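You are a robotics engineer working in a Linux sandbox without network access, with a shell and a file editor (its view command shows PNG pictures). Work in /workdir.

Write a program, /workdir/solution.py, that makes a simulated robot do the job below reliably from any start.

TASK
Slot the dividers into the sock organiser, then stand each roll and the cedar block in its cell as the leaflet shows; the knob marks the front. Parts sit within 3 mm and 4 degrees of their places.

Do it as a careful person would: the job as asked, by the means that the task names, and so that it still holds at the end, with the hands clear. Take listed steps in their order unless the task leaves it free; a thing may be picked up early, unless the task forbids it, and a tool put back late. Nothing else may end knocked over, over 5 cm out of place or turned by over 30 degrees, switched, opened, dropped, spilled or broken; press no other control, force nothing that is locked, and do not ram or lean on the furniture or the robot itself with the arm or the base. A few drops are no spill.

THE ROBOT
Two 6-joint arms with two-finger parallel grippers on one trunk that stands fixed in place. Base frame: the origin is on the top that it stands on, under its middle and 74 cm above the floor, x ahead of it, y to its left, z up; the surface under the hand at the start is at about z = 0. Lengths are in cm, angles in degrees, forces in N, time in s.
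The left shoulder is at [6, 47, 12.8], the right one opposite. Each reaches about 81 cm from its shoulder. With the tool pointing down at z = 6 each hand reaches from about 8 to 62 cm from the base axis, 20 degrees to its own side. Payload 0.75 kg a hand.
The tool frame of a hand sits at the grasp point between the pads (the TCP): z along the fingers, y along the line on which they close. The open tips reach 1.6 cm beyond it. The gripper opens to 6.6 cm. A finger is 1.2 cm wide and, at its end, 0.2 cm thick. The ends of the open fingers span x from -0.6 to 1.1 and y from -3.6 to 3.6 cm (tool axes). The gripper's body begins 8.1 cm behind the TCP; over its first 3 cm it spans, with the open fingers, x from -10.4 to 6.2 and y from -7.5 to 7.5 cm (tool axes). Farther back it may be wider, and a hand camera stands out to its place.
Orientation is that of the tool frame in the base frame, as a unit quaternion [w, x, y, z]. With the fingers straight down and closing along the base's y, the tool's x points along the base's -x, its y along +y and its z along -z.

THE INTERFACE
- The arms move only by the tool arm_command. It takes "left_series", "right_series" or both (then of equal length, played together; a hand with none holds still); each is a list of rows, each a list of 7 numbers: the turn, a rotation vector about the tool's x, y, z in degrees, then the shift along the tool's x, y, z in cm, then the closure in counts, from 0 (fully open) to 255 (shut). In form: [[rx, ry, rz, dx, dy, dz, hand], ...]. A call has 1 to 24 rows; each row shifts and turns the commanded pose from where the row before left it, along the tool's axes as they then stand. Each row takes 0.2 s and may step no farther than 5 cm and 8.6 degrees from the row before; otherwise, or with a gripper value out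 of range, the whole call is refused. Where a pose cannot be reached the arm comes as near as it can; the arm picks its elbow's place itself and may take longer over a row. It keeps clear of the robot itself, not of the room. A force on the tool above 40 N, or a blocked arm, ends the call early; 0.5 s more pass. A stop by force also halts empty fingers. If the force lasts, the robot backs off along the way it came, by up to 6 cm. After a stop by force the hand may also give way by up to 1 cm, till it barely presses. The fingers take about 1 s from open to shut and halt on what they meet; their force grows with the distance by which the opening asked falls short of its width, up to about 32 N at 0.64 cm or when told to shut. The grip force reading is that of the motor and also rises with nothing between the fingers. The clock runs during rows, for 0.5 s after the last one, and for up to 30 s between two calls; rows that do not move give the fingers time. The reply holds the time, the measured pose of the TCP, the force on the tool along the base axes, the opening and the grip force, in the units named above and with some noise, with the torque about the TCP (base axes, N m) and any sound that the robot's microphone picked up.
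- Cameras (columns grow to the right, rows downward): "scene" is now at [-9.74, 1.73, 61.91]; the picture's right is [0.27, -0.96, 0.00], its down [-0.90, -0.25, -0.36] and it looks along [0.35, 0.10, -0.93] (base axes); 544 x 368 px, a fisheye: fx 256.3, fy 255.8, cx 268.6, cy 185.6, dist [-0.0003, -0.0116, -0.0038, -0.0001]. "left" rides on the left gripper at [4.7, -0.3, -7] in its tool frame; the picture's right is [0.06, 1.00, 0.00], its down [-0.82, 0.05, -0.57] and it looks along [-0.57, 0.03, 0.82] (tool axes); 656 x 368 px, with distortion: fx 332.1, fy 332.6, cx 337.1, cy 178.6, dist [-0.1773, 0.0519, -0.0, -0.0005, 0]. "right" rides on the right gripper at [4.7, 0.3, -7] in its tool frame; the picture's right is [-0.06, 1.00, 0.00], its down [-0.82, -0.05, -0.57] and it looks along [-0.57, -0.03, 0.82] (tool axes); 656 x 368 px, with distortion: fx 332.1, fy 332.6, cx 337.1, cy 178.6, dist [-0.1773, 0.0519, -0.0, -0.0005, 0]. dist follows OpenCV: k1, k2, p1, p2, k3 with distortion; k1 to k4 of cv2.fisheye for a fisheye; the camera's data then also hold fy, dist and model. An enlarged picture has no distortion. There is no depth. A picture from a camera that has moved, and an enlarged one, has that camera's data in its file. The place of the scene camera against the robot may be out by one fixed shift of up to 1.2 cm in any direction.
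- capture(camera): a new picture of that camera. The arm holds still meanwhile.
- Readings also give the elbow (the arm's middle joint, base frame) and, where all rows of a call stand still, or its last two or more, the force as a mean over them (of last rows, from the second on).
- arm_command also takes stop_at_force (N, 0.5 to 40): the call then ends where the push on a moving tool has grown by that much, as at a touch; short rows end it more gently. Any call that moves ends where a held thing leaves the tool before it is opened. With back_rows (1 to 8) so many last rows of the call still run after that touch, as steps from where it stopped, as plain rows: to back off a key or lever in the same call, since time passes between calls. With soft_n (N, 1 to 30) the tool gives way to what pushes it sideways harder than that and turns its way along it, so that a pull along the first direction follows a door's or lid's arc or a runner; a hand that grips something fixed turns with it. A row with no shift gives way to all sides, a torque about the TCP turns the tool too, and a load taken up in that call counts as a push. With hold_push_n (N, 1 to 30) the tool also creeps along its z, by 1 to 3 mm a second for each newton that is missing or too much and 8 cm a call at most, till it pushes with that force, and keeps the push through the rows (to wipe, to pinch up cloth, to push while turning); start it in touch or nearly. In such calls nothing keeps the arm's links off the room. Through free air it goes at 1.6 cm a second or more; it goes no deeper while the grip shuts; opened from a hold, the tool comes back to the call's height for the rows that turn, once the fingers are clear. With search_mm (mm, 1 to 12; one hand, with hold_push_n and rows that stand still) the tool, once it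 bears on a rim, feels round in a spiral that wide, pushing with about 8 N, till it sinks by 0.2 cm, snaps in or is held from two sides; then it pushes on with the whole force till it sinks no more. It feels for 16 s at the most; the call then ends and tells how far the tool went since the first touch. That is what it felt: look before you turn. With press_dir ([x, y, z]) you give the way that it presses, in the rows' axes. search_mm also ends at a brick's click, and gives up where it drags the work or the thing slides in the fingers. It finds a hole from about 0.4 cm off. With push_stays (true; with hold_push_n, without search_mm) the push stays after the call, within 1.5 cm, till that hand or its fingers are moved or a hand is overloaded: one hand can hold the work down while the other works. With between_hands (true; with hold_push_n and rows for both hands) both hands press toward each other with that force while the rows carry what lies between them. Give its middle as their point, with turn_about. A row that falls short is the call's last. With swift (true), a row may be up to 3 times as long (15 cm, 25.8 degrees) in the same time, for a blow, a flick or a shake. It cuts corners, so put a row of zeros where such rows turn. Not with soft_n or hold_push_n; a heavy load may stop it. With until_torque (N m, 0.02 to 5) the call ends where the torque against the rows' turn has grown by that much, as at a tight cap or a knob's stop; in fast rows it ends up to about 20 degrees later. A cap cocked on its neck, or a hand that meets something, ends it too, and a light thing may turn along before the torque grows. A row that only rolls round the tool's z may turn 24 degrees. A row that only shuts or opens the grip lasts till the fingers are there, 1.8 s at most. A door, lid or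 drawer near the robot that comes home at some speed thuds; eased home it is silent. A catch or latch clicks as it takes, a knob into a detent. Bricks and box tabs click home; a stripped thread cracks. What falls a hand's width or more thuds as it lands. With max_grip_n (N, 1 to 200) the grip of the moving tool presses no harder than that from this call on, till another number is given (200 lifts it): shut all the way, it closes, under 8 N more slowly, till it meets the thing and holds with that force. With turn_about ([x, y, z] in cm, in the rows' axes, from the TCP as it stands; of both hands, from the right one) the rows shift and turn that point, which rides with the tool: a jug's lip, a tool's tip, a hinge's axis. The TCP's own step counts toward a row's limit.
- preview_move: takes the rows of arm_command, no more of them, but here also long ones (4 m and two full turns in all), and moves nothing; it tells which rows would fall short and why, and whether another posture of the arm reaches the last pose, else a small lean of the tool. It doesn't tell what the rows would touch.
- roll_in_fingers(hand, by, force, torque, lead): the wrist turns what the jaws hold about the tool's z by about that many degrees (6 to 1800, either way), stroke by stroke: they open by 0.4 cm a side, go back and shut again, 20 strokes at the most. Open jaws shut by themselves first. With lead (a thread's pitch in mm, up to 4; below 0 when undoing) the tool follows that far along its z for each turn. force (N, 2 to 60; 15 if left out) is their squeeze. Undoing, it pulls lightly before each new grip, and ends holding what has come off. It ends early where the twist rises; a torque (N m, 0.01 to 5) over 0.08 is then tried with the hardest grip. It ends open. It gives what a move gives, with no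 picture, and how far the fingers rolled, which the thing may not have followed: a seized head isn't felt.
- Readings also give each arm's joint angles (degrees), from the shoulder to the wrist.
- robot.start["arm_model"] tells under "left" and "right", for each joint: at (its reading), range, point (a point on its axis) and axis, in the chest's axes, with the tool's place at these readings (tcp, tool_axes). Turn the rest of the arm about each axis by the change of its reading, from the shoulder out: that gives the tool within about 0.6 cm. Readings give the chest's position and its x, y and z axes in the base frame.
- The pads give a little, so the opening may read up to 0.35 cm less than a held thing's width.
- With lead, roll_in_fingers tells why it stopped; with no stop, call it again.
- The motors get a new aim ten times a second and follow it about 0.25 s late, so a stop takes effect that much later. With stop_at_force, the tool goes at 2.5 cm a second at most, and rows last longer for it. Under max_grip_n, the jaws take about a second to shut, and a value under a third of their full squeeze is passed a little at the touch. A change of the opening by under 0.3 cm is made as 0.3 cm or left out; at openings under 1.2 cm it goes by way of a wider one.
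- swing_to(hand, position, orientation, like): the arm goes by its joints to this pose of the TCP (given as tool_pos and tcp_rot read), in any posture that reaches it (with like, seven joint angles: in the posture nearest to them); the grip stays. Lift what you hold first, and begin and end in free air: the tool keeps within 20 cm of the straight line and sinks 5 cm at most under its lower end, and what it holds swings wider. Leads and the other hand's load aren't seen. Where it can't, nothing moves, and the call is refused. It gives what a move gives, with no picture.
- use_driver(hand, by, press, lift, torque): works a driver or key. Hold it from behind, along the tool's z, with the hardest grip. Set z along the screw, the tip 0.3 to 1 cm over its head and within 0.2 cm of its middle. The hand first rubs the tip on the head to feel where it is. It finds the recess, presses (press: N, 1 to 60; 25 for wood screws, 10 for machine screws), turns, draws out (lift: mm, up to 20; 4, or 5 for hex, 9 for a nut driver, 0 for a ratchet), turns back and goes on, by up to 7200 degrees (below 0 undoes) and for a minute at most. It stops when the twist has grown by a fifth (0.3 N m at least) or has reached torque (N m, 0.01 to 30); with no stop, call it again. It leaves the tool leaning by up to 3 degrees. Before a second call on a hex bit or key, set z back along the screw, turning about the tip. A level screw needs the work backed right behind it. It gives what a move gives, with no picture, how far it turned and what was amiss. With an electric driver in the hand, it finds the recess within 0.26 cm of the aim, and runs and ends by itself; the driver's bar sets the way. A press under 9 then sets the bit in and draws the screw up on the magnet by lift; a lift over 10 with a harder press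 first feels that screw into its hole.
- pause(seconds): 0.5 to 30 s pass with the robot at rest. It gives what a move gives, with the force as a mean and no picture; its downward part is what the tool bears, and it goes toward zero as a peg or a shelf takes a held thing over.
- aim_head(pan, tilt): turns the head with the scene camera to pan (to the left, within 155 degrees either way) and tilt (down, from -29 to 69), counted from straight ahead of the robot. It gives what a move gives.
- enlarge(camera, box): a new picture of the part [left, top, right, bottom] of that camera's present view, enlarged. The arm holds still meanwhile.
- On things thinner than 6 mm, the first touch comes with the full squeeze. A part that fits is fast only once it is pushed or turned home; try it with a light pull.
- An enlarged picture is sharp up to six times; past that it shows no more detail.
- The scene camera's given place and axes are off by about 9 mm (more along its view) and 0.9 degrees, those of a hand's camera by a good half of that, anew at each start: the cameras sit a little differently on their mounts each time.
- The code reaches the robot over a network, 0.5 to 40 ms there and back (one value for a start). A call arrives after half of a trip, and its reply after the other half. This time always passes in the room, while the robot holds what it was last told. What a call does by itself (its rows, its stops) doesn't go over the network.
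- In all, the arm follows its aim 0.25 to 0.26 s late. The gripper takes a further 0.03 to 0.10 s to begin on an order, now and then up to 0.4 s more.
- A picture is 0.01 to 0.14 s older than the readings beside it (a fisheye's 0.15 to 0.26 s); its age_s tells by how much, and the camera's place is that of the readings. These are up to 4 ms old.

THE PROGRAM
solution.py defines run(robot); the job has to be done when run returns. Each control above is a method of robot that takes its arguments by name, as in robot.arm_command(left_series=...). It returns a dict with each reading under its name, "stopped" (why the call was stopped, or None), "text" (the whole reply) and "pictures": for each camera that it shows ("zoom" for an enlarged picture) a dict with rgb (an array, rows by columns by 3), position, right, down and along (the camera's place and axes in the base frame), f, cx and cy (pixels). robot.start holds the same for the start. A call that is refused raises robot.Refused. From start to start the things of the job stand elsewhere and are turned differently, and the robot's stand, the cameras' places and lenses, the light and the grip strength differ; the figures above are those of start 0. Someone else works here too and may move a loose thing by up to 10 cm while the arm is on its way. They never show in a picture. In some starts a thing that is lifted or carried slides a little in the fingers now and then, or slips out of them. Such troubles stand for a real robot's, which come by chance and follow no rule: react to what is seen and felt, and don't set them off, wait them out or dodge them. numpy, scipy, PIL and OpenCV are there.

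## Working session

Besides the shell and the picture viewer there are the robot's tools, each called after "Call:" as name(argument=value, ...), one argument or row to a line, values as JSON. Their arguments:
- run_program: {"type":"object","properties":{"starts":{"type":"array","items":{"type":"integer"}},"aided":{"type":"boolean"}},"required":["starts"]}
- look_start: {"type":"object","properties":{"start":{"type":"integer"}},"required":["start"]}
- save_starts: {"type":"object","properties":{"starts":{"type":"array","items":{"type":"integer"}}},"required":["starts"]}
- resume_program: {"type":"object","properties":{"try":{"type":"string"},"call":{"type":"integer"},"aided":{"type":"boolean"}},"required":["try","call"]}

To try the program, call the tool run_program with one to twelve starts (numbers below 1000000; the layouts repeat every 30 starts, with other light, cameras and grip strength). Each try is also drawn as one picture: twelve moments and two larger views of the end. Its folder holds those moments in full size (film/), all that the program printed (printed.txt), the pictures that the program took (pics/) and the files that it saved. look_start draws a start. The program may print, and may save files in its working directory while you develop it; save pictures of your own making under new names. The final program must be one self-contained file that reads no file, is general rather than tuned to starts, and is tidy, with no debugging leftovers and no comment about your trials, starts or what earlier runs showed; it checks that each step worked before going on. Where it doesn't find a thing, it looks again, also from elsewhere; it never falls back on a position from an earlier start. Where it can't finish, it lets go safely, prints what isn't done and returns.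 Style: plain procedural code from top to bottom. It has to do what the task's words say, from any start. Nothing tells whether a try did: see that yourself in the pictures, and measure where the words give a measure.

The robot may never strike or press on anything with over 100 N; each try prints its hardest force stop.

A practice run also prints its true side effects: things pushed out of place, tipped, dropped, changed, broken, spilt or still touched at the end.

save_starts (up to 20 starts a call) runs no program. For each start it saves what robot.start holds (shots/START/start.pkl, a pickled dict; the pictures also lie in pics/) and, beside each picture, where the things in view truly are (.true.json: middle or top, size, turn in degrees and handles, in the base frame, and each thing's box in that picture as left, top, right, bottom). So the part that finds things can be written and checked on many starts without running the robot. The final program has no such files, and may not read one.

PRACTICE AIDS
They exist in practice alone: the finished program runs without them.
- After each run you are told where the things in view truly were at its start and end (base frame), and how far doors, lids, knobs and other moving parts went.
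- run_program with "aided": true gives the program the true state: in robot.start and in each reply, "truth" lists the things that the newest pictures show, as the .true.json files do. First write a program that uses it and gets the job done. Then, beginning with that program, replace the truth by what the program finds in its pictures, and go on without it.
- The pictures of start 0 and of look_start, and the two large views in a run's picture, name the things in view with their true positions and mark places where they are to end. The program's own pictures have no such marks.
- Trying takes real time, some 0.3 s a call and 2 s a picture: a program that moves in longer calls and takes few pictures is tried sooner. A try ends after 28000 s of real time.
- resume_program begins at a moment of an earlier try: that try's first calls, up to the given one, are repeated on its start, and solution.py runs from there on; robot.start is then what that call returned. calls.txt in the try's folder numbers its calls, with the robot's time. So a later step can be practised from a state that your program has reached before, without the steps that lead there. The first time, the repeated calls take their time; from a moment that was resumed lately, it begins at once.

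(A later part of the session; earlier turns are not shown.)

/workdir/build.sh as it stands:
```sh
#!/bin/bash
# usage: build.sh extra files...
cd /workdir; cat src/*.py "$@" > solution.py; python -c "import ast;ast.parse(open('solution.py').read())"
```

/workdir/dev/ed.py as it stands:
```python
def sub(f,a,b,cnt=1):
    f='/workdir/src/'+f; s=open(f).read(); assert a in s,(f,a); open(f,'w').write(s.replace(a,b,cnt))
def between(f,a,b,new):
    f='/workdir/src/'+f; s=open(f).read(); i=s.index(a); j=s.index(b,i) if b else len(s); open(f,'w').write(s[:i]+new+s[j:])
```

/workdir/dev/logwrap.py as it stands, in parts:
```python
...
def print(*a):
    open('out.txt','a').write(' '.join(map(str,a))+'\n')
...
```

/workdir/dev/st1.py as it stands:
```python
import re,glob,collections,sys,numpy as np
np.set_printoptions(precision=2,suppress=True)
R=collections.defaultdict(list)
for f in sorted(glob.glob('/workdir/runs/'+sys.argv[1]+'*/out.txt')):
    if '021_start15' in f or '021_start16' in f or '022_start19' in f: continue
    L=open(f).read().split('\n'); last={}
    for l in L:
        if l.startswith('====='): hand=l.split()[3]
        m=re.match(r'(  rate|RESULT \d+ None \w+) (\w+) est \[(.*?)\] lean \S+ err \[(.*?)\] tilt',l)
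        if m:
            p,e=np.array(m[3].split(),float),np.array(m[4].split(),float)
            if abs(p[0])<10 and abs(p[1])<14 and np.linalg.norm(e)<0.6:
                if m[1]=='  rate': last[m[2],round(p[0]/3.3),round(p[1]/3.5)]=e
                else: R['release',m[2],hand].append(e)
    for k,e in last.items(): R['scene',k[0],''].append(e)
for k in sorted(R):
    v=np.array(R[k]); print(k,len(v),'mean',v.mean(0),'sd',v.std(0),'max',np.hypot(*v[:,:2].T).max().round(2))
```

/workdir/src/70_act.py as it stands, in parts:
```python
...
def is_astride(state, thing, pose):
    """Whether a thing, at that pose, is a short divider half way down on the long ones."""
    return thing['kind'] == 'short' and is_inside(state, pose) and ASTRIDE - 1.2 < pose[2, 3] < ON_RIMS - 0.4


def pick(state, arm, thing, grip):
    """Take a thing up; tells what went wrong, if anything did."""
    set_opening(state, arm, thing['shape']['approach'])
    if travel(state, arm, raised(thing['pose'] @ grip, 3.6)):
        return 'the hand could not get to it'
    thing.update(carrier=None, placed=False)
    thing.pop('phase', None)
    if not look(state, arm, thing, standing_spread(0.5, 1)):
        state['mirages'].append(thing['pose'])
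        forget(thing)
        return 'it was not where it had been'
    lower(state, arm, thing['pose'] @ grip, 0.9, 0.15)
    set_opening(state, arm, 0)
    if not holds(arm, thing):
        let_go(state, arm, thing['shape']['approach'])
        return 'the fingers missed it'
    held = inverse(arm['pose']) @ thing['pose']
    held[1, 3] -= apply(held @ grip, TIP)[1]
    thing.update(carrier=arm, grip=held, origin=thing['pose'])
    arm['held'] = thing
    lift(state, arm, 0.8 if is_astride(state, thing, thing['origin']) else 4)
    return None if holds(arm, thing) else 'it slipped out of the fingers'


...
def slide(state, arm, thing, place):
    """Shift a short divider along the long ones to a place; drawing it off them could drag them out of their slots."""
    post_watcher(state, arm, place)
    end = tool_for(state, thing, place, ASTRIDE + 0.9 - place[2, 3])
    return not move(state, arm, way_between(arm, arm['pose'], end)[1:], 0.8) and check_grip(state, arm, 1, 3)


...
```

Call:
run_program(
  starts=[19,2],
  aided=true,
)

```text
start 19: the program ran to its end; ended at 724 s after 578 calls; force stops 0; side effects: none; picture: runs/024_start19/film.png
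truly, at the start (base frame, cm): sock organiser middle [31.5, -3.0, 4.4], turned -90.0 degrees; long divider middle [38.0, 30.0, 2.9], turned -90.0 degrees; long divider middle [34.0, 30.0, 2.9], turned -90.0 degrees; short divider middle [30.0, 30.0, 2.9], turned -90.0 degrees; short divider middle [26.0, 30.0, 2.9], turned -90.0 degrees; short divider middle [22.0, 30.0, 2.9], turned -90.0 degrees; sock roll middle [30.5, -42.2, 4.0], turned -90.0 degrees; sock roll middle [38.7, -25.8, 4.0], turned -90.0 degrees; sock roll middle [22.3, -34.0, 4.0], turned -90.0 degrees; sock roll middle [38.7, -42.2, 4.0], turned -90.0 degrees; sock roll middle [38.7, -34.0, 4.0], turned -90.0 degrees; sock roll middle [22.3, -42.2, 4.0], turned -90.0 degrees; rolled tie middle [30.5, -25.8, 4.2], turned -90.0 degrees; rolled tie middle [22.3, -25.8, 4.2], turned -90.0 degrees; cedar block middle [30.5, -34.0, 3.9], turned -90.0 degrees; sock tray middle [30.5, -34.0, 0.6], turned -90.0 degrees
truly, at the end (base frame, cm): sock organiser middle [31.5, -3.0, 4.4], turned -90.0 degrees; long divider middle [29.3, -2.9, 3.3], turned -90.0 degrees; long divider middle [36.0, -2.9, 3.3], turned -90.0 degrees; short divider middle [32.6, -3.0, 3.3], turned 0.0 degrees; short divider middle [32.7, -10.0, 3.3], turned 0.0 degrees; short divider middle [32.7, 4.0, 3.3], turned 0.0 degrees; sock roll middle [39.3, 7.6, 4.4], turned -60.0 degrees; sock roll middle [39.5, 0.5, 4.4], turned -76.0 degrees; sock roll middle [32.8, 0.6, 4.4], turned -135.0 degrees; sock roll middle [32.7, 7.4, 4.4], turned -45.0 degrees; sock roll middle [26.0, 7.6, 4.4], turned -90.0 degrees; sock roll middle [25.9, 0.4, 4.4], turned -30.0 degrees; rolled tie middle [39.4, -13.6, 4.6], turned -120.0 degrees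; rolled tie middle [32.8, -13.5, 4.6], turned -90.0 degrees; cedar block middle [26.0, -6.5, 4.3], turned -90.0 degrees; sock tray middle [30.5, -34.0, 0.6], turned -90.0 degrees
truly, parts that move: socket bar switch turns from -6 (shut) to 6 (open) degrees: -6 at the start, -6 to -6 on the way, -6 at the end

start 2: the program ran to its end; ended at 749 s after 601 calls; force stops 0; side effects: none; picture: runs/024_start2/film.png
truly, at the start (base frame, cm): sock organiser middle [36.5, -8.0, 4.4], turned -90.0 degrees; long divider middle [43.0, 25.0, 2.9], turned -90.0 degrees; long divider middle [39.0, 25.0, 2.9], turned -90.0 degrees; short divider middle [35.0, 25.0, 2.9], turned -90.0 degrees; short divider middle [31.0, 25.0, 2.9], turned -90.0 degrees; short divider middle [27.0, 25.0, 2.9], turned -90.0 degrees; sock roll middle [35.5, -47.2, 4.0], turned -90.0 degrees; sock roll middle [43.7, -30.8, 4.0], turned -90.0 degrees; sock roll middle [27.3, -39.0, 4.0], turned -90.0 degrees; sock roll middle [43.7, -47.2, 4.0], turned -90.0 degrees; sock roll middle [43.7, -39.0, 4.0], turned -90.0 degrees; sock roll middle [27.3, -47.2, 4.0], turned -90.0 degrees; rolled tie middle [36.1, -29.4, 4.2], turned -89.0 degrees; rolled tie middle [27.3, -30.8, 4.2], turned -90.0 degrees; cedar block middle [35.5, -39.0, 3.9], turned -90.0 degrees; divider tray middle [35.0, 25.0, 1.0], turned -90.0 degrees
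truly, at the end (base frame, cm): sock organiser middle [36.5, -8.0, 4.4], turned -90.0 degrees; long divider middle [41.1, -7.9, 3.3], turned -90.0 degrees; long divider middle [34.4, -7.9, 3.3], turned -90.0 degrees; short divider middle [37.7, -0.9, 3.3], turned 0.0 degrees; short divider middle [37.8, -7.9, 3.3], turned 180.0 degrees; short divider middle [37.8, -14.9, 3.3], turned 180.0 degrees; sock roll middle [44.6, 2.5, 4.4], turned -45.0 degrees; sock roll middle [44.4, -4.5, 4.4], turned -75.0 degrees; sock roll middle [37.7, 2.5, 4.4], turned -105.0 degrees; sock roll middle [37.9, -4.6, 4.4], turned -45.0 degrees; sock roll middle [31.3, 2.5, 4.4], turned -75.0 degrees; sock roll middle [31.2, -4.6, 4.4], turned -45.0 degrees; rolled tie middle [44.6, -18.5, 4.6], turned -104.0 degrees; rolled tie middle [37.8, -18.5, 4.6], turned -75.0 degrees; cedar block middle [31.1, -11.5, 4.3], turned -60.0 degrees; sock tray middle [35.5, -39.0, 0.6], turned -90.0 degrees
truly, parts that move: socket bar switch turns from -6 (shut) to 6 (open) degrees: -6 at the start, -6 to -6 on the way, -6 at the end
```

```bash
cd /workdir && python3 dev/sum2.py 024 12; for s in 19 2; do grep -v "rate\|fit@" runs/024_start$s/out.txt | awk '/^===== [0-9]* short/{n++} n==1||n==2' | head -26 | cut -c1-130; done; python3 dev/st1.py 024 | grep -v "long\|short" | cut -c1-90
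```

```text
## 024_start19 ['Done: all dividers and rolls are in their places.', 'cpu 50 wall 367'] [0.17 0.14 0.13 0.12] transfers 15
## 024_start2 ['Done: all dividers and rolls are in their places.', 'cpu 51 wall 371'] [0.27 0.23 0.23 0.22] transfers 16
===== 102 short l c10.8 al0.8 ti0 yaw-90>-0 [25. 30.]>[32.  1.]
look 107 short est [-6.71 32.97  2.9 ] lean 0.0 err [-0.01 -0.03  0.  ] tilt 0 sup 0.83 
  lowered 112 [-0.05  0.08 -0.1   0.04  0.12  0.05] [ 0.5 -0.1  5.3]
look 121 short est [0.89 3.49 9.74] lean 0.8 err [ 0.09 -0.11 -0.06] tilt 0 sup 0.84 slid [-0.03  0.09  0.19]
  lowered 133 [-0.01 -0.03 -0.03 -0.14 -0.03 -0.02] [-2.8  6.3  1.9]
look 135 short est [-0.03  3.46  7.37] lean 0.1 err [ 0.07 -0.14 -0.03] tilt 0 sup 0.84 slid [-0.    0.02 -0.1 ]
  lowered 138 [-0.03  0.01  0.04 -0.09  0.01 -0.13] [ 0.8 -2.7  6. ]
look 142 short est [-0.01  3.49  5.68] lean 0.4 err [-0.01 -0.21 -0.12] tilt 0 sup 0.86 
RESULT 142 None False short est [-0.01  3.49  5.68] lean 0.4 err [-0.01 -0.21 -0.12] tilt 0
===== 142 short r c2.1 al0.0 ti0 yaw-0>-0 [32.  1.]>[32. -9.]
look 149 short est [-0.22  3.66  5.68] lean 0.4 err [-0.22 -0.04 -0.12] tilt 0 sup 0.88 
  lowered 152 [ 0.06 -0.06 -0.28 -0.17  0.03  0.08] [12.1 20.8  1.8]
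look 160 short est [ 0.02 -6.95  5.9 ] lean 1.6 err [-0.08  0.05 -0.1 ] tilt 1 sup 0.77 slid [-0.23  0.12 -0.07]
  lowered 166 [ 0.01 -0.07 -0.06  0.05 -0.04 -0.27] [-3.9 -5.5  1. ]
look 168 short est [-0.03 -7.08  4.83] lean 0.0 err [-0.03  0.02 -0.17] tilt 0 sup 0.76 slid [ 0.04 -0.03 -0.08]
  lowered 171 [-0.02 -0.02  0.03  0.16 -0.14  0.11] [-0.3  0.4  3.5]
look 175 short est [-0.03 -7.    3.16] lean 0.2 err [-0.03  0.   -0.14] tilt 0 sup 0.85 
RESULT 175 None True short est [ 0.   -7.    3.28] lean 0.0 err [ 0.    0.   -0.02] tilt 0
===== 101 short l c16.6 al6.0 ti-15 yaw-90>180 [28. 25.]>[39. -5.]
look 105 short est [-10.88  32.93   2.9 ] lean 0.0 err [-0.08 -0.07  0.  ] tilt 0 sup 0.85 
  lowered 110 [-0.07 -0.04 -0.15 -0.02  0.19  0.23] [ 1.6 -2.6  4.2]
look 119 short est [0.91 3.46 9.74] lean 1.1 err [ 0.01 -0.04 -0.16] tilt 1 sup 0.74 slid [-0.08  0.11 -0.19]
  lowered 131 [-0.01  0.03  0.08  0.2   0.04 -0.06] [-6.1 13.3 -0.7]
look 133 short est [-0.05  3.56  7.47] lean 0.5 err [-0.05 -0.04 -0.13] tilt 0 sup 0.75 slid [-0.06 -0.03 -0.18]
  lowered 137 [-0.04 -0.02  0.07  0.   -0.05 -0.15] [ 1.4 -3.9  3.8]
look 141 short est [-0.03  3.44  5.64] lean 0.4 err [-0.03  0.04 -0.16] tilt 0 sup 0.74 
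RESULT 141 None False short est [-0.03  3.44  5.64] lean 0.4 err [-0.03  0.04 -0.16] tilt 0
===== 141 short r c1.6 al0.0 ti0 yaw-0>-0 [38. -5.]>[ 38. -15.]
look 148 short est [-0.12  3.43  5.64] lean 0.4 err [-0.12  0.03 -0.16] tilt 0 sup 0.87 
  lowered 156 [ 0.02 -0.04  0.12  0.29 -0.02  0.07] [-2.9 -3.2  2.6]
look 164 short est [ 0.03 -6.96  6.23] lean 0.8 err [-0.07  0.04 -0.17] tilt 1 sup 0.82 slid [-0.11  0.03 -0.02]
  lowered 170 [ 0.01 -0.07  0.06  0.07  0.29 -0.17] [-8.2 -7.1 -1.1]
look 172 short est [-0.02 -7.07  4.96] lean 0.2 err [-0.02  0.03 -0.14] tilt 0 sup 0.80 slid [ 0.01 -0.01 -0.05]
  lowered 176 [ 0.04  0.01 -0.01 -0.06 -0.07  0.28] [0.4 1.6 8.7]
look 180 short est [ 0.02 -7.02  3.16] lean 0.1 err [-0.08  0.08 -0.14] tilt 0 sup 0.83 
RESULT 180 None True short est [ 0.   -7.    3.28] lean 0.0 err [-0.1   0.1  -0.02] tilt 0
('release', 'black', 'r') 4 mean [-0.08 -0.02 -0.03] sd [0.03 0.03 0.01] max 0.13
('release', 'cedar', 'r') 2 mean [ 0.01  0.04 -0.01] sd [0.04 0.02 0.01] max 0.06
('release', 'green', 'r') 2 mean [-0.02 -0.05 -0.03] sd [0.06 0.01 0.  ] max 0.09
('release', 'purple', 'r') 2 mean [-0.07  0.03 -0.01] sd [0.01 0.01 0.  ] max 0.1
('release', 'red', 'r') 2 mean [-0.06  0.04 -0.01] sd [0.01 0.02 0.01] max 0.08
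('release', 'white', 'r') 4 mean [-0.07  0.   -0.01] sd [0.03 0.03 0.01] max 0.11
('release', 'yellow', 'r') 2 mean [-0.02  0.01  0.  ] sd [0.   0.01 0.  ] max 0.04
('scene', 'black', '') 4 mean [-0.1  -0.02 -0.03] sd [0.03 0.02 0.01] max 0.15
('scene', 'cedar', '') 2 mean [ 0.04  0.02 -0.01] sd [0.03 0.02 0.01] max 0.07
('scene', 'green', '') 2 mean [-0.02 -0.06 -0.03] sd [0.06 0.   0.  ] max 0.09
('scene', 'purple', '') 2 mean [-0.09  0.04 -0.01] sd [0.01 0.02 0.  ] max 0.12
('scene', 'red', '') 2 mean [-0.1   0.06 -0.01] sd [0.01 0.02 0.01] max 0.12
('scene', 'white', '') 4 mean [-0.04  0.01 -0.01] sd [0.04 0.02 0.01] max 0.1
('scene', 'yellow', '') 2 mean [-0.01  0.    0.  ] sd [0.01 0.01 0.  ] max 0.01
```

```bash
cd /workdir && python3 - <<'E'
import pickle
for s,a,b in((19,146,167),(2,150,164)):
    log=pickle.load(open(f'/workdir/runs/024_start{s}/log.pkl','rb'))
    for i in range(a,b):
        n,k,r=log[i]
        if 'right_series' in k: print(s,i,len(k['right_series']),r['right_tool_pos'],r['right_ft_force'],r['right_gripper_width'],r['right_joint angles'])
E
```

```text
19 146 18 [33.14, -0.19, 11.06] [3.9, 5.2, 4.2] 2.38 [59.3, 43.2, 0.0, 46.0, 1.7, 93.0, 57.8]
19 149 2 [33.14, -0.09, 9.79] [7.5, 12.9, 3.1] 2.38 [59.3, 43.2, 0.0, 48.4, 1.9, 90.4, 58.1]
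19 150 2 [32.96, -0.08, 8.31] [10.8, 17.8, 3.3] 2.38 [59.3, 43.2, 0.0, 51.3, 2.4, 87.4, 58.0]
19 151 2 [33.04, -0.06, 7.6] [12.1, 20.8, 1.8] 2.38 [59.3, 43.1, 0.0, 52.7, 2.2, 85.7, 58.0]
19 152 1 [32.98, -0.13, 7.61] [0.1, 0.8, 0.3] 0.27 [59.3, 43.1, 0.0, 52.7, 2.2, 86.0, 58.1]
19 153 4 [33.07, -0.25, 8.36] [-11.7, -20.3, -5.0] 0.27 [59.3, 43.1, 0.0, 51.3, 1.7, 87.7, 58.3]
19 157 23 [32.95, -10.55, 7.87] [11.2, 15.6, -0.8] 0.27 [53.0, 24.6, 0.0, 84.6, 1.3, 73.4, 51.3]
19 160 2 [32.98, -10.74, 7.51] [10.4, 14.7, -0.6] 0.27 [52.6, 23.7, 0.0, 86.6, 1.9, 70.9, 50.9]
19 161 2 [32.98, -10.7, 7.47] [5.4, 6.9, -1.1] 0.27 [52.5, 23.7, 0.0, 86.8, 2.1, 70.7, 50.9]
19 162 2 [33.0, -10.63, 7.42] [5.1, 6.2, 1.7] 0.27 [52.3, 23.7, 0.0, 86.9, 2.7, 70.4, 50.4]
19 163 2 [32.95, -10.68, 7.27] [2.3, 2.2, 0.2] 0.27 [52.4, 23.6, 0.0, 87.2, 2.4, 70.0, 50.7]
19 164 2 [32.96, -10.63, 7.18] [3.2, 4.4, 4.1] 0.27 [52.5, 23.6, 0.0, 87.4, 2.4, 69.6, 50.7]
19 165 2 [32.91, -10.72, 6.79] [-3.9, -5.5, 1.0] 0.27 [52.5, 24.1, 0.0, 87.5, 2.4, 69.7, 51.0]
2 150 2 [37.62, -4.47, 8.07] [10.6, 13.9, -0.8] 2.42 [52.6, 37.5, 0.0, 61.9, 2.0, 79.3, 51.8]
2 151 2 [37.75, -4.32, 8.13] [2.9, 5.8, -0.7] 2.42 [52.6, 37.5, 0.0, 62.0, 2.0, 78.8, 51.8]
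2 152 2 [37.78, -4.28, 8.13] [7.2, 10.1, 2.9] 2.42 [52.6, 37.5, 0.0, 62.0, 2.0, 78.7, 51.3]
2 153 2 [37.82, -4.19, 8.11] [4.9, 6.4, 2.5] 2.42 [52.6, 37.5, 0.0, 62.0, 2.0, 78.4, 51.2]
2 154 2 [37.77, -4.36, 7.98] [-6.0, -7.5, -1.5] 2.42 [52.5, 37.5, 0.0, 62.1, 2.2, 78.7, 51.2]
2 155 2 [37.77, -4.36, 7.94] [-2.9, -3.2, 2.6] 2.42 [52.5, 37.6, 0.0, 62.1, 2.2, 78.7, 51.2]
2 156 1 [37.75, -4.41, 7.77] [-11.2, -14.3, -0.2] 0.29 [52.5, 37.8, 0.0, 62.1, 2.2, 78.8, 51.2]
2 157 4 [37.83, -4.3, 8.61] [-10.2, -13.6, -3.8] 0.29 [52.5, 37.8, 0.0, 60.4, 2.2, 80.4, 51.2]
2 161 21 [37.86, -14.75, 8.31] [11.0, 12.3, -1.8] 0.29 [44.6, 22.3, 0.0, 87.1, 1.8, 70.1, 42.8]
```

```bash
cd /workdir && python3 - <<'E'
exec(open('dev/ed.py').read())
sub('70_act.py',"0.8 if is_astride(state, thing, thing['origin']) else 4","1.3 if is_astride(state, thing, thing['origin']) else 4")
sub('70_act.py',"ASTRIDE + 0.9 - place[2, 3]","ASTRIDE + 1.5 - place[2, 3]")
E
cat > dev/st2.py <<'E'
import re,glob,collections,sys,numpy as np
np.set_printoptions(precision=2,suppress=True)
R=collections.defaultdict(list)
def vec(s): return np.array(s.split(),float)
for f in sorted(glob.glob('/workdir/runs/'+sys.argv[1]+'*/out.txt')):
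    if '021_start15' in f or '021_start16' in f or '022_start19' in f: continue
    L=open(f).read().split('\n')
    for l in L:
        if l.startswith('====='): w=l.split(); hand=w[3]; tilt=float(w[6][2:]); yaw=float(w[7].split('>')[1])
        m=re.match(r'  lowered \d+ \[(.*?)\]',l)
        if m: low=vec(m[1])
        m=re.match(r'look \d+ \w+ est \[(.*?)\] lean \S+ err \[(.*?)\].*slid',l)
        if m: he=vec(m[2])
        m=re.match(r'RESULT \d+ None \w+ (\w+) est \[(.*?)\] lean \S+ err \[(.*?)\] tilt',l)
        if m and m[1] not in('long','short'):
            p,e=vec(m[2]),vec(m[3])
            if abs(p[0])<10 and np.linalg.norm(e)<0.6:
                c=np.array([round(p[0]/6.667)*6.667,round((p[1]-3.5)/7)*7+3.5])
                a=np.radians(yaw); T=np.array([[np.cos(a),np.sin(a)],[-np.sin(a),np.cos(a)]])
                true=(p-e)[:2]-c
                R[hand,'tilt>15' if tilt>15 else 'flat'].append(np.r_[true,T@true,T@low[:2],T@he[:2],T@(true-low[:2]+he[:2]),low[2]])
print('true xy | true(cam fwd,left) | lowered | hand err | rest')
for k in sorted(R):
    v=np.array(R[k]); print(k,len(v),'\n mean',v.mean(0),'\n sd  ',v.std(0), np.sort(np.hypot(*v[:,:2].T))[-4:])
E
python3 dev/st2.py '02[012]'; python3 dev/st2.py 024
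```

```text
true xy | true(cam fwd,left) | lowered | hand err | rest
('r', 'flat') 14 
 mean [ 0.09 -0.02  0.06 -0.05 -0.01 -0.01 -0.07  0.03 -0.01 -0.01 -0.03] 
 sd   [0.1  0.06 0.1  0.08 0.05 0.05 0.07 0.04 0.05 0.05 0.07] [0.19 0.22 0.23 0.27]
('r', 'tilt>15') 4 
 mean [ 0.03  0.02  0.03 -0.    0.01 -0.01 -0.05 -0.02 -0.03 -0.01 -0.08] 
 sd   [0.12 0.08 0.09 0.12 0.01 0.05 0.05 0.04 0.05 0.04 0.06] [0.1  0.11 0.12 0.23]Traceback (most recent call last):
  File "/workdir/dev/st2.py", line 9, in <module>
    if l.startswith('====='): w=l.split(); hand=w[3]; tilt=float(w[6][2:]); yaw=float(w[7].split('>')[1])
                                                                 ~^^^
IndexError: list index out of range
```

```bash
cd /workdir && sed -i "s/if l.startswith('====='): w=/if l.startswith('=====') and not l.endswith('None'): w=/" dev/st2.py && python3 dev/st2.py '02[012]'; ./build.sh dev/logwrap.py dev/hooks.py
```

```text
true xy | true(cam fwd,left) | lowered | hand err | rest
('l', 'flat') 96 
 mean [-0.01  0.01 -0.02  0.01  0.01  0.   -0.01 -0.02 -0.04 -0.01 -0.04] 
 sd   [0.13 0.14 0.17 0.08 0.05 0.05 0.12 0.05 0.08 0.05 0.08] [0.42 0.45 0.5  0.57]
('r', 'flat') 84 
 mean [ 0.01  0.02  0.02 -0.   -0.01 -0.   -0.06 -0.02 -0.03 -0.02 -0.05] 
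 sd   [0.09 0.13 0.13 0.1  0.05 0.05 0.1  0.09 0.06 0.05 0.07] [0.26 0.28 0.35 0.81]
('r', 'tilt>15') 40 
 mean [ 0.06  0.12  0.13  0.04 -0.01  0.01 -0.14 -0.04 -0.   -0.01 -0.07] 
 sd   [0.11 0.19 0.17 0.15 0.05 0.08 0.17 0.11 0.07 0.05 0.09] [0.41 0.42 0.61 0.69]
```

Call:
run_program(
  starts=[17,5,22,23,24,25,26,27],
  aided=true,
)

```text
start 17: the program ran to its end; ended at 985 s after 785 calls; force stops 0; side effects: none; picture: runs/025_start17/film.png
truly, at the start (base frame, cm): sock organiser middle [36.5, 2.0, 4.4], turned -90.0 degrees; long divider middle [43.8, 34.4, 2.9], turned -88.0 degrees; long divider middle [39.8, 34.2, 2.9], turned -88.0 degrees; short divider middle [35.8, 34.1, 2.9], turned -88.0 degrees; short divider middle [31.8, 33.9, 2.9], turned -88.0 degrees; short divider middle [27.8, 33.8, 2.9], turned -88.0 degrees; sock roll middle [35.5, -37.2, 4.0], turned -90.0 degrees; sock roll middle [43.7, -20.8, 4.0], turned -90.0 degrees; sock roll middle [27.3, -29.0, 4.0], turned -90.0 degrees; sock roll middle [43.7, -37.2, 4.0], turned -90.0 degrees; sock roll middle [43.7, -29.0, 4.0], turned -90.0 degrees; sock roll middle [27.3, -37.2, 4.0], turned -90.0 degrees; rolled tie middle [35.5, -20.8, 4.2], turned -90.0 degrees; rolled tie middle [27.3, -20.8, 4.2], turned -90.0 degrees; cedar block middle [35.5, -29.0, 3.9], turned -90.0 degrees; sock tray middle [35.5, -29.0, 0.6], turned -90.0 degrees
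truly, at the end (base frame, cm): sock organiser middle [36.5, 2.0, 4.4], turned -90.0 degrees; long divider middle [41.0, 2.0, 3.3], turned -90.0 degrees; long divider middle [34.3, 2.0, 3.3], turned -90.0 degrees; short divider middle [37.7, 8.9, 3.3], turned 0.0 degrees; short divider middle [37.7, 1.9, 3.3], turned 0.0 degrees; short divider middle [37.7, -5.0, 3.3], turned -180.0 degrees; sock roll middle [44.5, 12.5, 4.4], turned -30.0 degrees; sock roll middle [44.6, 5.5, 4.4], turned -78.0 degrees; sock roll middle [37.8, 12.6, 4.4], turned -40.0 degrees; sock roll middle [37.8, 5.5, 4.4], turned -45.0 degrees; sock roll middle [31.2, 12.5, 4.4], turned 15.0 degrees; sock roll middle [31.0, 5.5, 4.4], turned 29.0 degrees; rolled tie middle [44.5, -8.4, 4.6], turned -120.0 degrees; rolled tie middle [37.7, -8.6, 4.6], turned -91.0 degrees; cedar block middle [31.0, -1.6, 4.3], turned -91.0 degrees; divider tray middle [35.1, 34.1, 1.0], turned -88.0 degrees
truly, parts that move: socket bar switch turns from -6 (shut) to 6 (open) degrees: -6 at the start, -6 to -6 on the way, -6 at the end

start 5: the program ran to its end; ended at 931 s after 745 calls; force stops 0; side effects: none; picture: runs/025_start5/film.png
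truly, at the start (base frame, cm): sock organiser middle [36.5, 2.0, 4.4], turned -90.0 degrees; long divider middle [43.0, 35.0, 2.9], turned -90.0 degrees; long divider middle [39.0, 35.0, 2.9], turned -90.0 degrees; short divider middle [35.0, 35.0, 2.9], turned -90.0 degrees; short divider middle [31.0, 35.0, 2.9], turned -90.0 degrees; short divider middle [27.0, 35.0, 2.9], turned -90.0 degrees; sock roll middle [35.5, -37.2, 4.0], turned -90.0 degrees; sock roll middle [43.7, -20.8, 4.0], turned -90.0 degrees; sock roll middle [27.3, -29.0, 4.0], turned -90.0 degrees; sock roll middle [43.7, -37.2, 4.0], turned -90.0 degrees; sock roll middle [43.7, -29.0, 4.0], turned -90.0 degrees; sock roll middle [27.3, -37.2, 4.0], turned -90.0 degrees; rolled tie middle [35.5, -20.8, 4.2], turned -90.0 degrees; rolled tie middle [27.3, -20.8, 4.2], turned -90.0 degrees; cedar block middle [35.5, -29.0, 3.9], turned -90.0 degrees; sock tray middle [35.5, -29.0, 0.6], turned -90.0 degrees
truly, at the end (base frame, cm): sock organiser middle [36.5, 2.0, 4.4], turned -90.0 degrees; long divider middle [41.0, 1.9, 3.3], turned -90.0 degrees; long divider middle [34.3, 2.0, 3.3], turned -90.0 degrees; short divider middle [37.7, 8.9, 3.3], turned 0.0 degrees; short divider middle [37.7, 1.9, 3.3], turned 0.0 degrees; short divider middle [37.7, -5.1, 3.3], turned 180.0 degrees; sock roll middle [44.4, 5.6, 4.4], turned -89.0 degrees; sock roll middle [44.4, 12.4, 4.4], turned -30.0 degrees; sock roll middle [37.8, 12.4, 4.4], turned -45.0 degrees; sock roll middle [37.5, 5.4, 4.4], turned -44.0 degrees; sock roll middle [31.1, 12.5, 4.4], turned 7.0 degrees; sock roll middle [31.1, 5.6, 4.4], turned 29.0 degrees; rolled tie middle [44.4, -8.5, 4.6], turned -120.0 degrees;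 rolled tie middle [37.6, -8.5, 4.6], turned -90.0 degrees; cedar block middle [31.0, -1.5, 4.3], turned -87.0 degrees; divider tray middle [34.8, 35.0, 1.0], turned -90.0 degrees
truly, parts that move: socket bar switch turns from -6 (shut) to 6 (open) degrees: -6 at the start, -6 to -6 on the way, -6 at the end

start 22: the program ran to its end; ended at 944 s after 771 calls; force stops 0; side effects: none; picture: runs/025_start22/film.png
truly, at the start (base frame, cm): sock organiser middle [36.5, 2.0, 4.4], turned -90.0 degrees; long divider middle [44.6, 33.9, 2.9], turned -90.0 degrees; long divider middle [40.6, 33.9, 2.9], turned -90.0 degrees; short divider middle [36.6, 33.9, 2.9], turned -90.0 degrees; short divider middle [32.6, 33.9, 2.9], turned -90.0 degrees; short divider middle [28.6, 34.0, 2.9], turned -90.0 degrees; sock roll middle [35.5, -37.2, 4.0], turned -90.0 degrees; sock roll middle [43.7, -20.8, 4.0], turned -90.0 degrees; sock roll middle [27.3, -29.0, 4.0], turned -90.0 degrees; sock roll middle [43.7, -37.2, 4.0], turned -90.0 degrees; sock roll middle [43.7, -29.0, 4.0], turned -90.0 degrees; sock roll middle [27.3, -37.2, 4.0], turned -90.0 degrees; rolled tie middle [35.5, -20.8, 4.2], turned -90.0 degrees; rolled tie middle [27.3, -20.8, 4.2], turned -90.0 degrees; cedar block middle [35.5, -29.0, 3.9], turned -90.0 degrees; sock tray middle [35.5, -29.0, 0.6], turned -90.0 degrees
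truly, at the end (base frame, cm): sock organiser middle [36.5, 2.0, 4.4], turned -90.0 degrees; long divider middle [41.0, 2.1, 3.3], turned -90.0 degrees; long divider middle [34.3, 2.1, 3.3], turned -90.0 degrees; short divider middle [37.6, 9.1, 3.3], turned 0.0 degrees; short divider middle [37.6, 2.1, 3.3], turned 0.0 degrees; short divider middle [37.7, -4.9, 3.3], turned 0.0 degrees; sock roll middle [44.4, 12.4, 4.4], turned -31.0 degrees; sock roll middle [44.5, 5.4, 4.4], turned -77.0 degrees; sock roll middle [37.7, 5.4, 4.4], turned -150.0 degrees; sock roll middle [37.6, 12.6, 4.4], turned 14.0 degrees; sock roll middle [31.1, 12.5, 4.4], turned 11.0 degrees; sock roll middle [31.1, 5.5, 4.4], turned 0.0 degrees; rolled tie middle [44.5, -8.6, 4.6], turned -121.0 degrees; rolled tie middle [37.7, -8.5, 4.6], turned -91.0 degrees; cedar block middle [31.1, -1.6, 4.3], turned -91.0 degrees; divider tray middle [36.3, 33.9, 1.0], turned -90.0 degrees
truly, parts that move: socket bar switch turns from -6 (shut) to 6 (open) degrees: -6 at the start, -6 to -6 on the way, -6 at the end

start 23: the program ran to its end; ended at 794 s after 658 calls; force stops 0; side effects: none; picture: runs/025_start23/film.png
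truly, at the start (base frame, cm): sock organiser middle [31.6, 1.8, 4.4], turned -90.0 degrees; long divider middle [39.5, 33.8, 2.9], turned -91.0 degrees; long divider middle [35.5, 33.9, 2.9], turned -91.0 degrees; short divider middle [31.5, 33.9, 2.9], turned -91.0 degrees; short divider middle [27.5, 34.0, 2.9], turned -91.0 degrees; short divider middle [23.5, 34.0, 2.9], turned -91.0 degrees; sock roll middle [30.5, -37.2, 4.0], turned -90.0 degrees; sock roll middle [38.7, -20.8, 4.0], turned -90.0 degrees; sock roll middle [22.3, -29.0, 4.0], turned -90.0 degrees; sock roll middle [38.7, -37.2, 4.0], turned -90.0 degrees; sock roll middle [38.7, -29.0, 4.0], turned -90.0 degrees; sock roll middle [22.3, -37.2, 4.0], turned -90.0 degrees; rolled tie middle [30.5, -20.8, 4.2], turned -90.0 degrees; rolled tie middle [22.3, -20.8, 4.2], turned -90.0 degrees; cedar block middle [30.5, -29.0, 3.9], turned -90.0 degrees; sock tray middle [30.5, -29.0, 0.6], turned -90.0 degrees
truly, at the end (base frame, cm): sock organiser middle [31.6, 1.8, 4.4], turned -90.0 degrees; long divider middle [29.4, 1.7, 3.3], turned -90.0 degrees; long divider middle [36.1, 1.6, 3.3], turned -90.0 degrees; short divider middle [32.8, 8.6, 3.3], turned 0.0 degrees; short divider middle [32.8, 1.6, 3.3], turned 0.0 degrees; short divider middle [32.7, -5.3, 3.3], turned 180.0 degrees; sock roll middle [39.7, 12.1, 4.4], turned -16.0 degrees; sock roll middle [39.5, 5.2, 4.4], turned -76.0 degrees; sock roll middle [32.8, 5.3, 4.4], turned 29.0 degrees; sock roll middle [32.7, 12.3, 4.4], turned -46.0 degrees; sock roll middle [26.3, 12.4, 4.4], turned 25.0 degrees; sock roll middle [26.1, 5.4, 4.4], turned 89.0 degrees; rolled tie middle [39.4, -8.8, 4.6], turned -123.0 degrees;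 rolled tie middle [32.9, -8.7, 4.6], turned -92.0 degrees; cedar block middle [26.0, -1.7, 4.3], turned -91.0 degrees; divider tray middle [31.2, 33.9, 1.0], turned -91.0 degrees
truly, parts that move: socket bar switch turns from -6 (shut) to 6 (open) degrees: -6 at the start, -6 to -6 on the way, -6 at the end

start 24: the program ran to its end; ended at 899 s after 729 calls; force stops 0; side effects: none; picture: runs/025_start24/film.png
truly, at the start (base frame, cm): sock organiser middle [36.5, 2.0, 4.4], turned -90.0 degrees; long divider middle [43.0, 35.0, 2.9], turned -90.0 degrees; long divider middle [39.0, 35.0, 2.9], turned -90.0 degrees; short divider middle [35.0, 35.0, 2.9], turned -90.0 degrees; short divider middle [31.0, 35.0, 2.9], turned -90.0 degrees; short divider middle [27.0, 35.0, 2.9], turned -90.0 degrees; sock roll middle [35.5, -37.2, 4.0], turned -90.0 degrees; sock roll middle [43.7, -20.8, 4.0], turned -90.0 degrees; sock roll middle [27.3, -29.0, 4.0], turned -90.0 degrees; sock roll middle [43.7, -37.2, 4.0], turned -90.0 degrees; sock roll middle [43.7, -29.0, 4.0], turned -90.0 degrees; sock roll middle [27.3, -37.2, 4.0], turned -90.0 degrees; rolled tie middle [35.5, -20.8, 4.2], turned -90.0 degrees; rolled tie middle [27.3, -20.8, 4.2], turned -90.0 degrees; cedar block middle [35.5, -29.0, 3.9], turned -90.0 degrees; sock tray middle [35.5, -29.0, 0.6], turned -90.0 degrees
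truly, at the end (base frame, cm): sock organiser middle [36.5, 2.0, 4.4], turned -90.0 degrees; long divider middle [41.0, 2.1, 3.3], turned -90.0 degrees; long divider middle [34.3, 2.1, 3.3], turned -90.0 degrees; short divider middle [37.6, 9.0, 3.3], turned 0.0 degrees; short divider middle [37.7, 2.0, 3.3], turned 0.0 degrees; short divider middle [37.7, -5.0, 3.3], turned 180.0 degrees; sock roll middle [44.5, 12.4, 4.4], turned -31.0 degrees; sock roll middle [44.5, 5.6, 4.4], turned -78.0 degrees; sock roll middle [37.8, 12.5, 4.4], turned -31.0 degrees; sock roll middle [37.7, 5.6, 4.4], turned -60.0 degrees; sock roll middle [31.0, 12.4, 4.4], turned -1.0 degrees; sock roll middle [31.1, 5.6, 4.4], turned 44.0 degrees; rolled tie middle [44.5, -8.5, 4.6], turned -121.0 degrees; rolled tie middle [37.8, -8.4, 4.6], turned -91.0 degrees; cedar block middle [31.0, -1.5, 4.3], turned -89.0 degrees; divider tray middle [34.4, 35.0, 1.0], turned -90.0 degrees
truly, parts that move: socket bar switch turns from -6 (shut) to 6 (open) degrees: -6 at the start, -6 to -6 on the way, -6 at the end

start 25: the program ran to its end; ended at 1091 s after 834 calls; force stops 0; side effects: none; picture: runs/025_start25/film.png
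truly, at the start (base frame, cm): sock organiser middle [36.5, 2.0, 4.4], turned -90.0 degrees; long divider middle [43.0, 35.0, 2.9], turned -90.0 degrees; long divider middle [39.0, 35.0, 2.9], turned -90.0 degrees; short divider middle [35.0, 35.0, 2.9], turned -90.0 degrees; short divider middle [31.0, 35.0, 2.9], turned -90.0 degrees; short divider middle [27.0, 35.0, 2.9], turned -90.0 degrees; sock roll middle [35.5, -37.2, 4.0], turned -90.0 degrees; sock roll middle [43.7, -20.8, 4.0], turned -90.0 degrees; sock roll middle [27.3, -29.0, 4.0], turned -90.0 degrees; sock roll middle [43.7, -37.2, 4.0], turned -90.0 degrees; sock roll middle [43.7, -29.0, 4.0], turned -90.0 degrees; sock roll middle [27.3, -37.2, 4.0], turned -90.0 degrees; rolled tie middle [35.5, -20.8, 4.2], turned -90.0 degrees; rolled tie middle [27.3, -20.8, 4.2], turned -90.0 degrees; cedar block middle [35.5, -29.0, 3.9], turned -90.0 degrees; sock tray middle [35.5, -29.0, 0.6], turned -90.0 degrees
truly, at the end (base frame, cm): sock organiser middle [36.5, 2.0, 4.4], turned -90.0 degrees; long divider middle [41.0, 1.9, 3.3], turned -90.0 degrees; long divider middle [34.3, 2.0, 3.3], turned -90.0 degrees; short divider middle [37.6, 8.9, 3.3], turned 0.0 degrees; short divider middle [37.7, 1.9, 3.3], turned 0.0 degrees; short divider middle [37.7, -5.1, 3.3], turned -180.0 degrees; sock roll middle [44.4, 12.4, 4.4], turned -31.0 degrees; sock roll middle [44.4, 5.6, 4.4], turned -76.0 degrees; sock roll middle [14.1, -4.6, 3.6], turned -63.0 degrees; sock roll middle [37.6, 5.5, 4.4], turned -60.0 degrees; sock roll middle [31.2, 12.5, 4.4], turned 14.0 degrees; sock roll middle [31.1, 5.6, 4.4], turned 29.0 degrees; rolled tie middle [44.6, -8.4, 4.6], turned -121.0 degrees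; rolled tie middle [37.8, -8.5, 4.6], turned -91.0 degrees; cedar block middle [31.0, -1.5, 4.3], turned -91.0 degrees; divider tray middle [34.7, 35.0, 1.0], turned -90.0 degrees
truly, parts that move: socket bar switch turns from -6 (shut) to 6 (open) degrees: -6 at the start, -6 to -6 on the way, -6 at the end

start 26: the program ran to its end; ended at 368 s after 301 calls; force stops 0; side effects: none; picture: runs/025_start26/film.png
truly, at the start (base frame, cm): sock organiser middle [31.5, 2.0, 4.4], turned -90.0 degrees; long divider middle [38.0, 35.0, 2.9], turned -90.0 degrees; long divider middle [34.0, 35.0, 2.9], turned -90.0 degrees; short divider middle [30.0, 35.0, 2.9], turned -90.0 degrees; short divider middle [26.0, 35.0, 2.9], turned -90.0 degrees; short divider middle [22.0, 35.0, 2.9], turned -90.0 degrees; sock roll middle [30.5, -37.2, 4.0], turned -90.0 degrees; sock roll middle [38.7, -20.8, 4.0], turned -90.0 degrees; sock roll middle [22.3, -29.0, 4.0], turned -90.0 degrees; sock roll middle [38.7, -37.2, 4.0], turned -90.0 degrees; sock roll middle [38.7, -29.0, 4.0], turned -90.0 degrees; sock roll middle [22.3, -37.2, 4.0], turned -90.0 degrees; rolled tie middle [30.5, -20.8, 4.2], turned -90.0 degrees; rolled tie middle [22.3, -20.8, 4.2], turned -90.0 degrees; cedar block middle [30.5, -29.0, 3.9], turned -90.0 degrees; sock tray middle [30.5, -29.0, 0.6], turned -90.0 degrees
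truly, at the end (base frame, cm): sock organiser middle [31.5, 2.0, 4.4], turned -90.0 degrees; long divider middle [29.3, 2.1, 3.3], turned -90.0 degrees; long divider middle [36.0, 2.1, 3.3], turned -90.0 degrees; short divider middle [32.6, 9.1, 3.3], turned 0.0 degrees; short divider middle [32.6, 2.1, 3.3], turned 0.0 degrees; short divider middle [32.7, -4.9, 3.3], turned 180.0 degrees; sock roll middle [30.5, -37.2, 4.0], turned -90.0 degrees; sock roll middle [38.7, -20.8, 4.0], turned -90.0 degrees; sock roll middle [22.3, -29.0, 4.0], turned -90.0 degrees; sock roll middle [38.7, -37.2, 4.0], turned -90.0 degrees; sock roll middle [38.7, -29.0, 4.0], turned -90.0 degrees; sock roll middle [22.3, -37.2, 4.0], turned -90.0 degrees; rolled tie middle [30.5, -20.8, 4.2], turned -90.0 degrees; rolled tie middle [22.3, -20.8, 4.2], turned -90.0 degrees; cedar block middle [30.5, -29.0, 3.9], turned -90.0 degrees; divider tray middle [29.6, 35.1, 1.0], turned -91.0 degrees
truly, parts that move: socket bar switch turns from -6 (shut) to 6 (open) degrees: -6 at the start, -6 to -6 on the way, -6 at the end

start 27: the program ran to its end; ended at 904 s after 720 calls; force stops 0; side effects: none; picture: runs/025_start27/film.png
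truly, at the start (base frame, cm): sock organiser middle [36.5, 2.0, 4.4], turned -90.0 degrees; long divider middle [43.0, 35.0, 2.9], turned -90.0 degrees; long divider middle [39.0, 35.0, 2.9], turned -90.0 degrees; short divider middle [35.0, 35.0, 2.9], turned -90.0 degrees; short divider middle [31.0, 35.0, 2.9], turned -90.0 degrees; short divider middle [27.0, 35.0, 2.9], turned -90.0 degrees; sock roll middle [35.5, -37.2, 4.0], turned -90.0 degrees; sock roll middle [43.7, -20.8, 4.0], turned -90.0 degrees; sock roll middle [27.3, -29.0, 4.0], turned -90.0 degrees; sock roll middle [43.7, -37.2, 4.0], turned -90.0 degrees; sock roll middle [43.7, -29.0, 4.0], turned -90.0 degrees; sock roll middle [27.3, -37.2, 4.0], turned -90.0 degrees; rolled tie middle [35.5, -20.8, 4.2], turned -90.0 degrees; rolled tie middle [27.3, -20.8, 4.2], turned -90.0 degrees; cedar block middle [35.5, -29.0, 3.9], turned -90.0 degrees; sock tray middle [35.5, -29.0, 0.6], turned -90.0 degrees
truly, at the end (base frame, cm): sock organiser middle [36.5, 2.0, 4.4], turned -90.0 degrees; long divider middle [41.0, 2.0, 3.3], turned -90.0 degrees; long divider middle [34.3, 2.0, 3.3], turned -90.0 degrees; short divider middle [37.6, 8.9, 3.3], turned 0.0 degrees; short divider middle [37.7, 2.0, 3.3], turned 0.0 degrees; short divider middle [37.7, -5.0, 3.3], turned 180.0 degrees; sock roll middle [44.5, 5.5, 4.4], turned -75.0 degrees; sock roll middle [44.5, 12.4, 4.4], turned -30.0 degrees; sock roll middle [37.8, 12.6, 4.4], turned -45.0 degrees; sock roll middle [37.6, 5.4, 4.4], turned -60.0 degrees; sock roll middle [31.1, 12.5, 4.4], turned 1.0 degrees; sock roll middle [31.1, 5.5, 4.4], turned -15.0 degrees; rolled tie middle [44.6, -8.5, 4.6], turned -105.0 degrees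; rolled tie middle [37.8, -8.4, 4.6], turned -90.0 degrees; cedar block middle [31.0, -1.5, 4.3], turned -90.0 degrees; divider tray middle [35.0, 35.0, 1.0], turned -90.0 degrees
truly, parts that move: socket bar switch turns from -6 (shut) to 6 (open) degrees: -6 at the start, -6 to -6 on the way, -6 at the end
```

```bash
cd /workdir && python3 dev/sum2.py 025 7; python3 dev/st2.py 025;  python3 dev/st1.py 025 | grep -v "long\|short" | cut -c1-90
```

```text
## 025_start17 ['Done: all dividers and rolls are in their places.', 'cpu 71 wall 530'] [0.23 0.17 0.17 0.14] transfers 20
   LOOKFAIL 402 white est [6.92 3.51 7.21] lean 1.2 err [-0.08 -0.09  0.61] tilt 0 sup 0.31 slid [0. 0. 0.]
   379 white r al0.0 ti30 -> 39 None False white est [6.95 4.16 4.38] lean 0.2 err [-0.05 -0.04 -0.02] tilt 0
   453 black r al0.0 ti20 -> 34 None False black est [-0.09  3.31  4.36] lean 0.2 err [ 0.01  0.01 -0.04] tilt 0
## 025_start22 ['Done: all dividers and rolls are in their places.', 'cpu 78 wall 527'] [0.17 0.17 0.14 0.12] transfers 21
   336 white l al0.0 ti0 -> 33 None False white est [ 6.8  10.33  4.4 ] lean 0.1 err [ 0.   -0.07 -0.  ] tilt 0
   LOOKFAIL 600 green est [  5.94 -30.93   4.  ] lean 0.0 err [0.64 6.97 0.  ] tilt 0 sup 0.07 
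   594 green r al0.0 ti5 -> 6 it was not where it had been None no pose
## 025_start23 ['Done: all dividers and rolls are in their places.', 'cpu 59 wall 434'] [0.31 0.19 0.13 0.12] transfers 17
   295 white l al0.0 ti0 -> 31 None False white est [ 6.66 10.3   4.41] lean 0.1 err [-0.14 -0.    0.01] tilt 0
## 025_start24 ['Done: all dividers and rolls are in their places.', 'cpu 67 wall 484'] [0.17 0.17 0.14 0.13] transfers 19
   408 black r al0.0 ti20 -> 34 None False black est [-0.1   3.33  4.37] lean 0.1 err [-0.    0.03 -0.03] tilt 0
## 025_start25 ['Not done: a black piece, because it was not found.', 'cpu 90 wall 582'] [17.21  0.25  0.17  0.12] transfers 22
   LOOKFAIL 473 black est [-19.04  -0.12   3.58] lean 0.1 err [ 4.56  6.48 -0.02] tilt 0 sup 0.12 
   466 black l al0.0 ti0 -> 7 it was not where it had been None no pose
   LOOKFAIL 486 black est [-23.78  -6.54   4.  ] lean 0.0 err [-0.18  0.06  0.4 ] tilt 0 sup 0.40 
   481 black l al0.0 ti0 -> 5 it was not where it had been None no pose
   LOOKFAIL 499 black est [-23.78  -6.54   4.  ] lean 0.0 err [-0.18  0.06  0.4 ] tilt 0 sup 0.40 
   494 black l al0.0 ti0 -> 5 it was not where it had been None no pose
   SURVEY 507 True lost ['black']
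## 025_start26 ['Not done: a white piece, because the leaflet could not be re', 'Not done: a white piece, because the leaflet could not be re', 'Not done: a black piece, because the leaflet could not be re'] [28.94 28.78 28.71 20.84] transfers 5
## 025_start27 ['Done: all dividers and rolls are in their places.', 'cpu 69 wall 489'] [0.23 0.17 0.14 0.14] transfers 19
## 025_start5 ['Done: all dividers and rolls are in their places.', 'cpu 71 wall 504'] [0.22 0.14 0.12 0.11] transfers 20
   LOOKFAIL 303 white est [ -2.18 -39.18   4.  ] lean 0.0 err [-1.58 -2.48  0.  ] tilt 0 sup 0.18 
   299 white r al0.0 ti30 -> 4 it was not where it had been None no pose
   LOOKFAIL 622 cedar est [-6.63 -3.51  5.39] lean 0.3 err [ 0.07 -0.11  0.59] tilt 0 sup 0.33 slid [0. 0. 0.]
   LOOKFAIL 624 cedar est [-6.63 -3.51  5.39] lean 0.3 err [ 0.07 -0.11  0.59] tilt 0 sup 0.32 slid [0. 0. 0.]
   597 cedar r al0.0 ti0 -> 38 it was lost from sight on the way down False cedar est [ -2.24 -30.96   3.9 ] lean 0.0 err [-0.14 -0.06  0.  ]
true xy | true(cam fwd,left) | lowered | hand err | rest
('l', 'flat') 26 
 mean [ 0.09 -0.03  0.08  0.07  0.02 -0.   -0.05 -0.07  0.01  0.01  0.02] 
 sd   [0.07 0.09 0.08 0.07 0.04 0.05 0.05 0.05 0.05 0.04 0.05] [0.19 0.23 0.24 0.31]
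('r', 'flat') 28 
 mean [ 0.05  0.01  0.03 -0.02  0.   -0.01 -0.04  0.01 -0.01 -0.   -0.02] 
 sd   [0.1  0.07 0.11 0.06 0.06 0.05 0.07 0.04 0.05 0.04 0.05] [0.17 0.23 0.23 0.25]
('r', 'tilt>15') 14 
 mean [0.01 0.01 0.01 0.   0.   0.01 0.01 0.03 0.02 0.02 0.01] 
 sd   [0.14 0.22 0.23 0.11 0.04 0.06 0.22 0.05 0.06 0.05 0.12] [0.22 0.22 0.22 0.78]
('release', 'black', 'l') 7 mean [-0.04 -0.05 -0.02] sd [0.04 0.02 0.01] max 0.09
('release', 'black', 'r') 8 mean [-0.    0.02 -0.04] sd [0.05 0.02 0.01] max 0.09
('release', 'cedar', 'r') 7 mean [ 0.01  0.   -0.01] sd [0.02 0.02 0.  ] max 0.05
('release', 'green', 'l') 7 mean [-0.01 -0.03 -0.01] sd [0.04 0.03 0.01] max 0.13
('release', 'purple', 'r') 7 mean [ 0.    0.02 -0.01] sd [0.02 0.03 0.  ] max 0.06
('release', 'red', 'r') 8 mean [-0.04  0.01 -0.01] sd [0.04 0.02 0.  ] max 0.1
('release', 'white', 'l') 10 mean [-0.08 -0.02  0.01] sd [0.05 0.03 0.01] max 0.18
('release', 'white', 'r') 7 mean [-0.06 -0.   -0.02] sd [0.03 0.03 0.01] max 0.11
('release', 'yellow', 'l') 2 mean [ 0.04 -0.03  0.  ] sd [0.04 0.01 0.01] max 0.09
('release', 'yellow', 'r') 5 mean [-0.03 -0.02 -0.02] sd [0.03 0.03 0.  ] max 0.09
('scene', 'black', '') 13 mean [-0.06 -0.03 -0.03] sd [0.04 0.03 0.01] max 0.11
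('scene', 'cedar', '') 7 mean [ 0.06 -0.02 -0.01] sd [0.03 0.02 0.  ] max 0.13
('scene', 'green', '') 7 mean [-0.02 -0.02 -0.01] sd [0.04 0.03 0.01] max 0.12
('scene', 'purple', '') 7 mean [-0.    0.03 -0.01] sd [0.03 0.03 0.  ] max 0.07
('scene', 'red', '') 7 mean [-0.07  0.02 -0.01] sd [0.04 0.02 0.  ] max 0.12
('scene', 'white', '') 14 mean [-0.06  0.01 -0.  ] sd [0.04 0.03 0.02] max 0.17
('scene', 'yellow', '') 7 mean [ 0.04 -0.02 -0.02] sd [0.03 0.02 0.01] max 0.09
```

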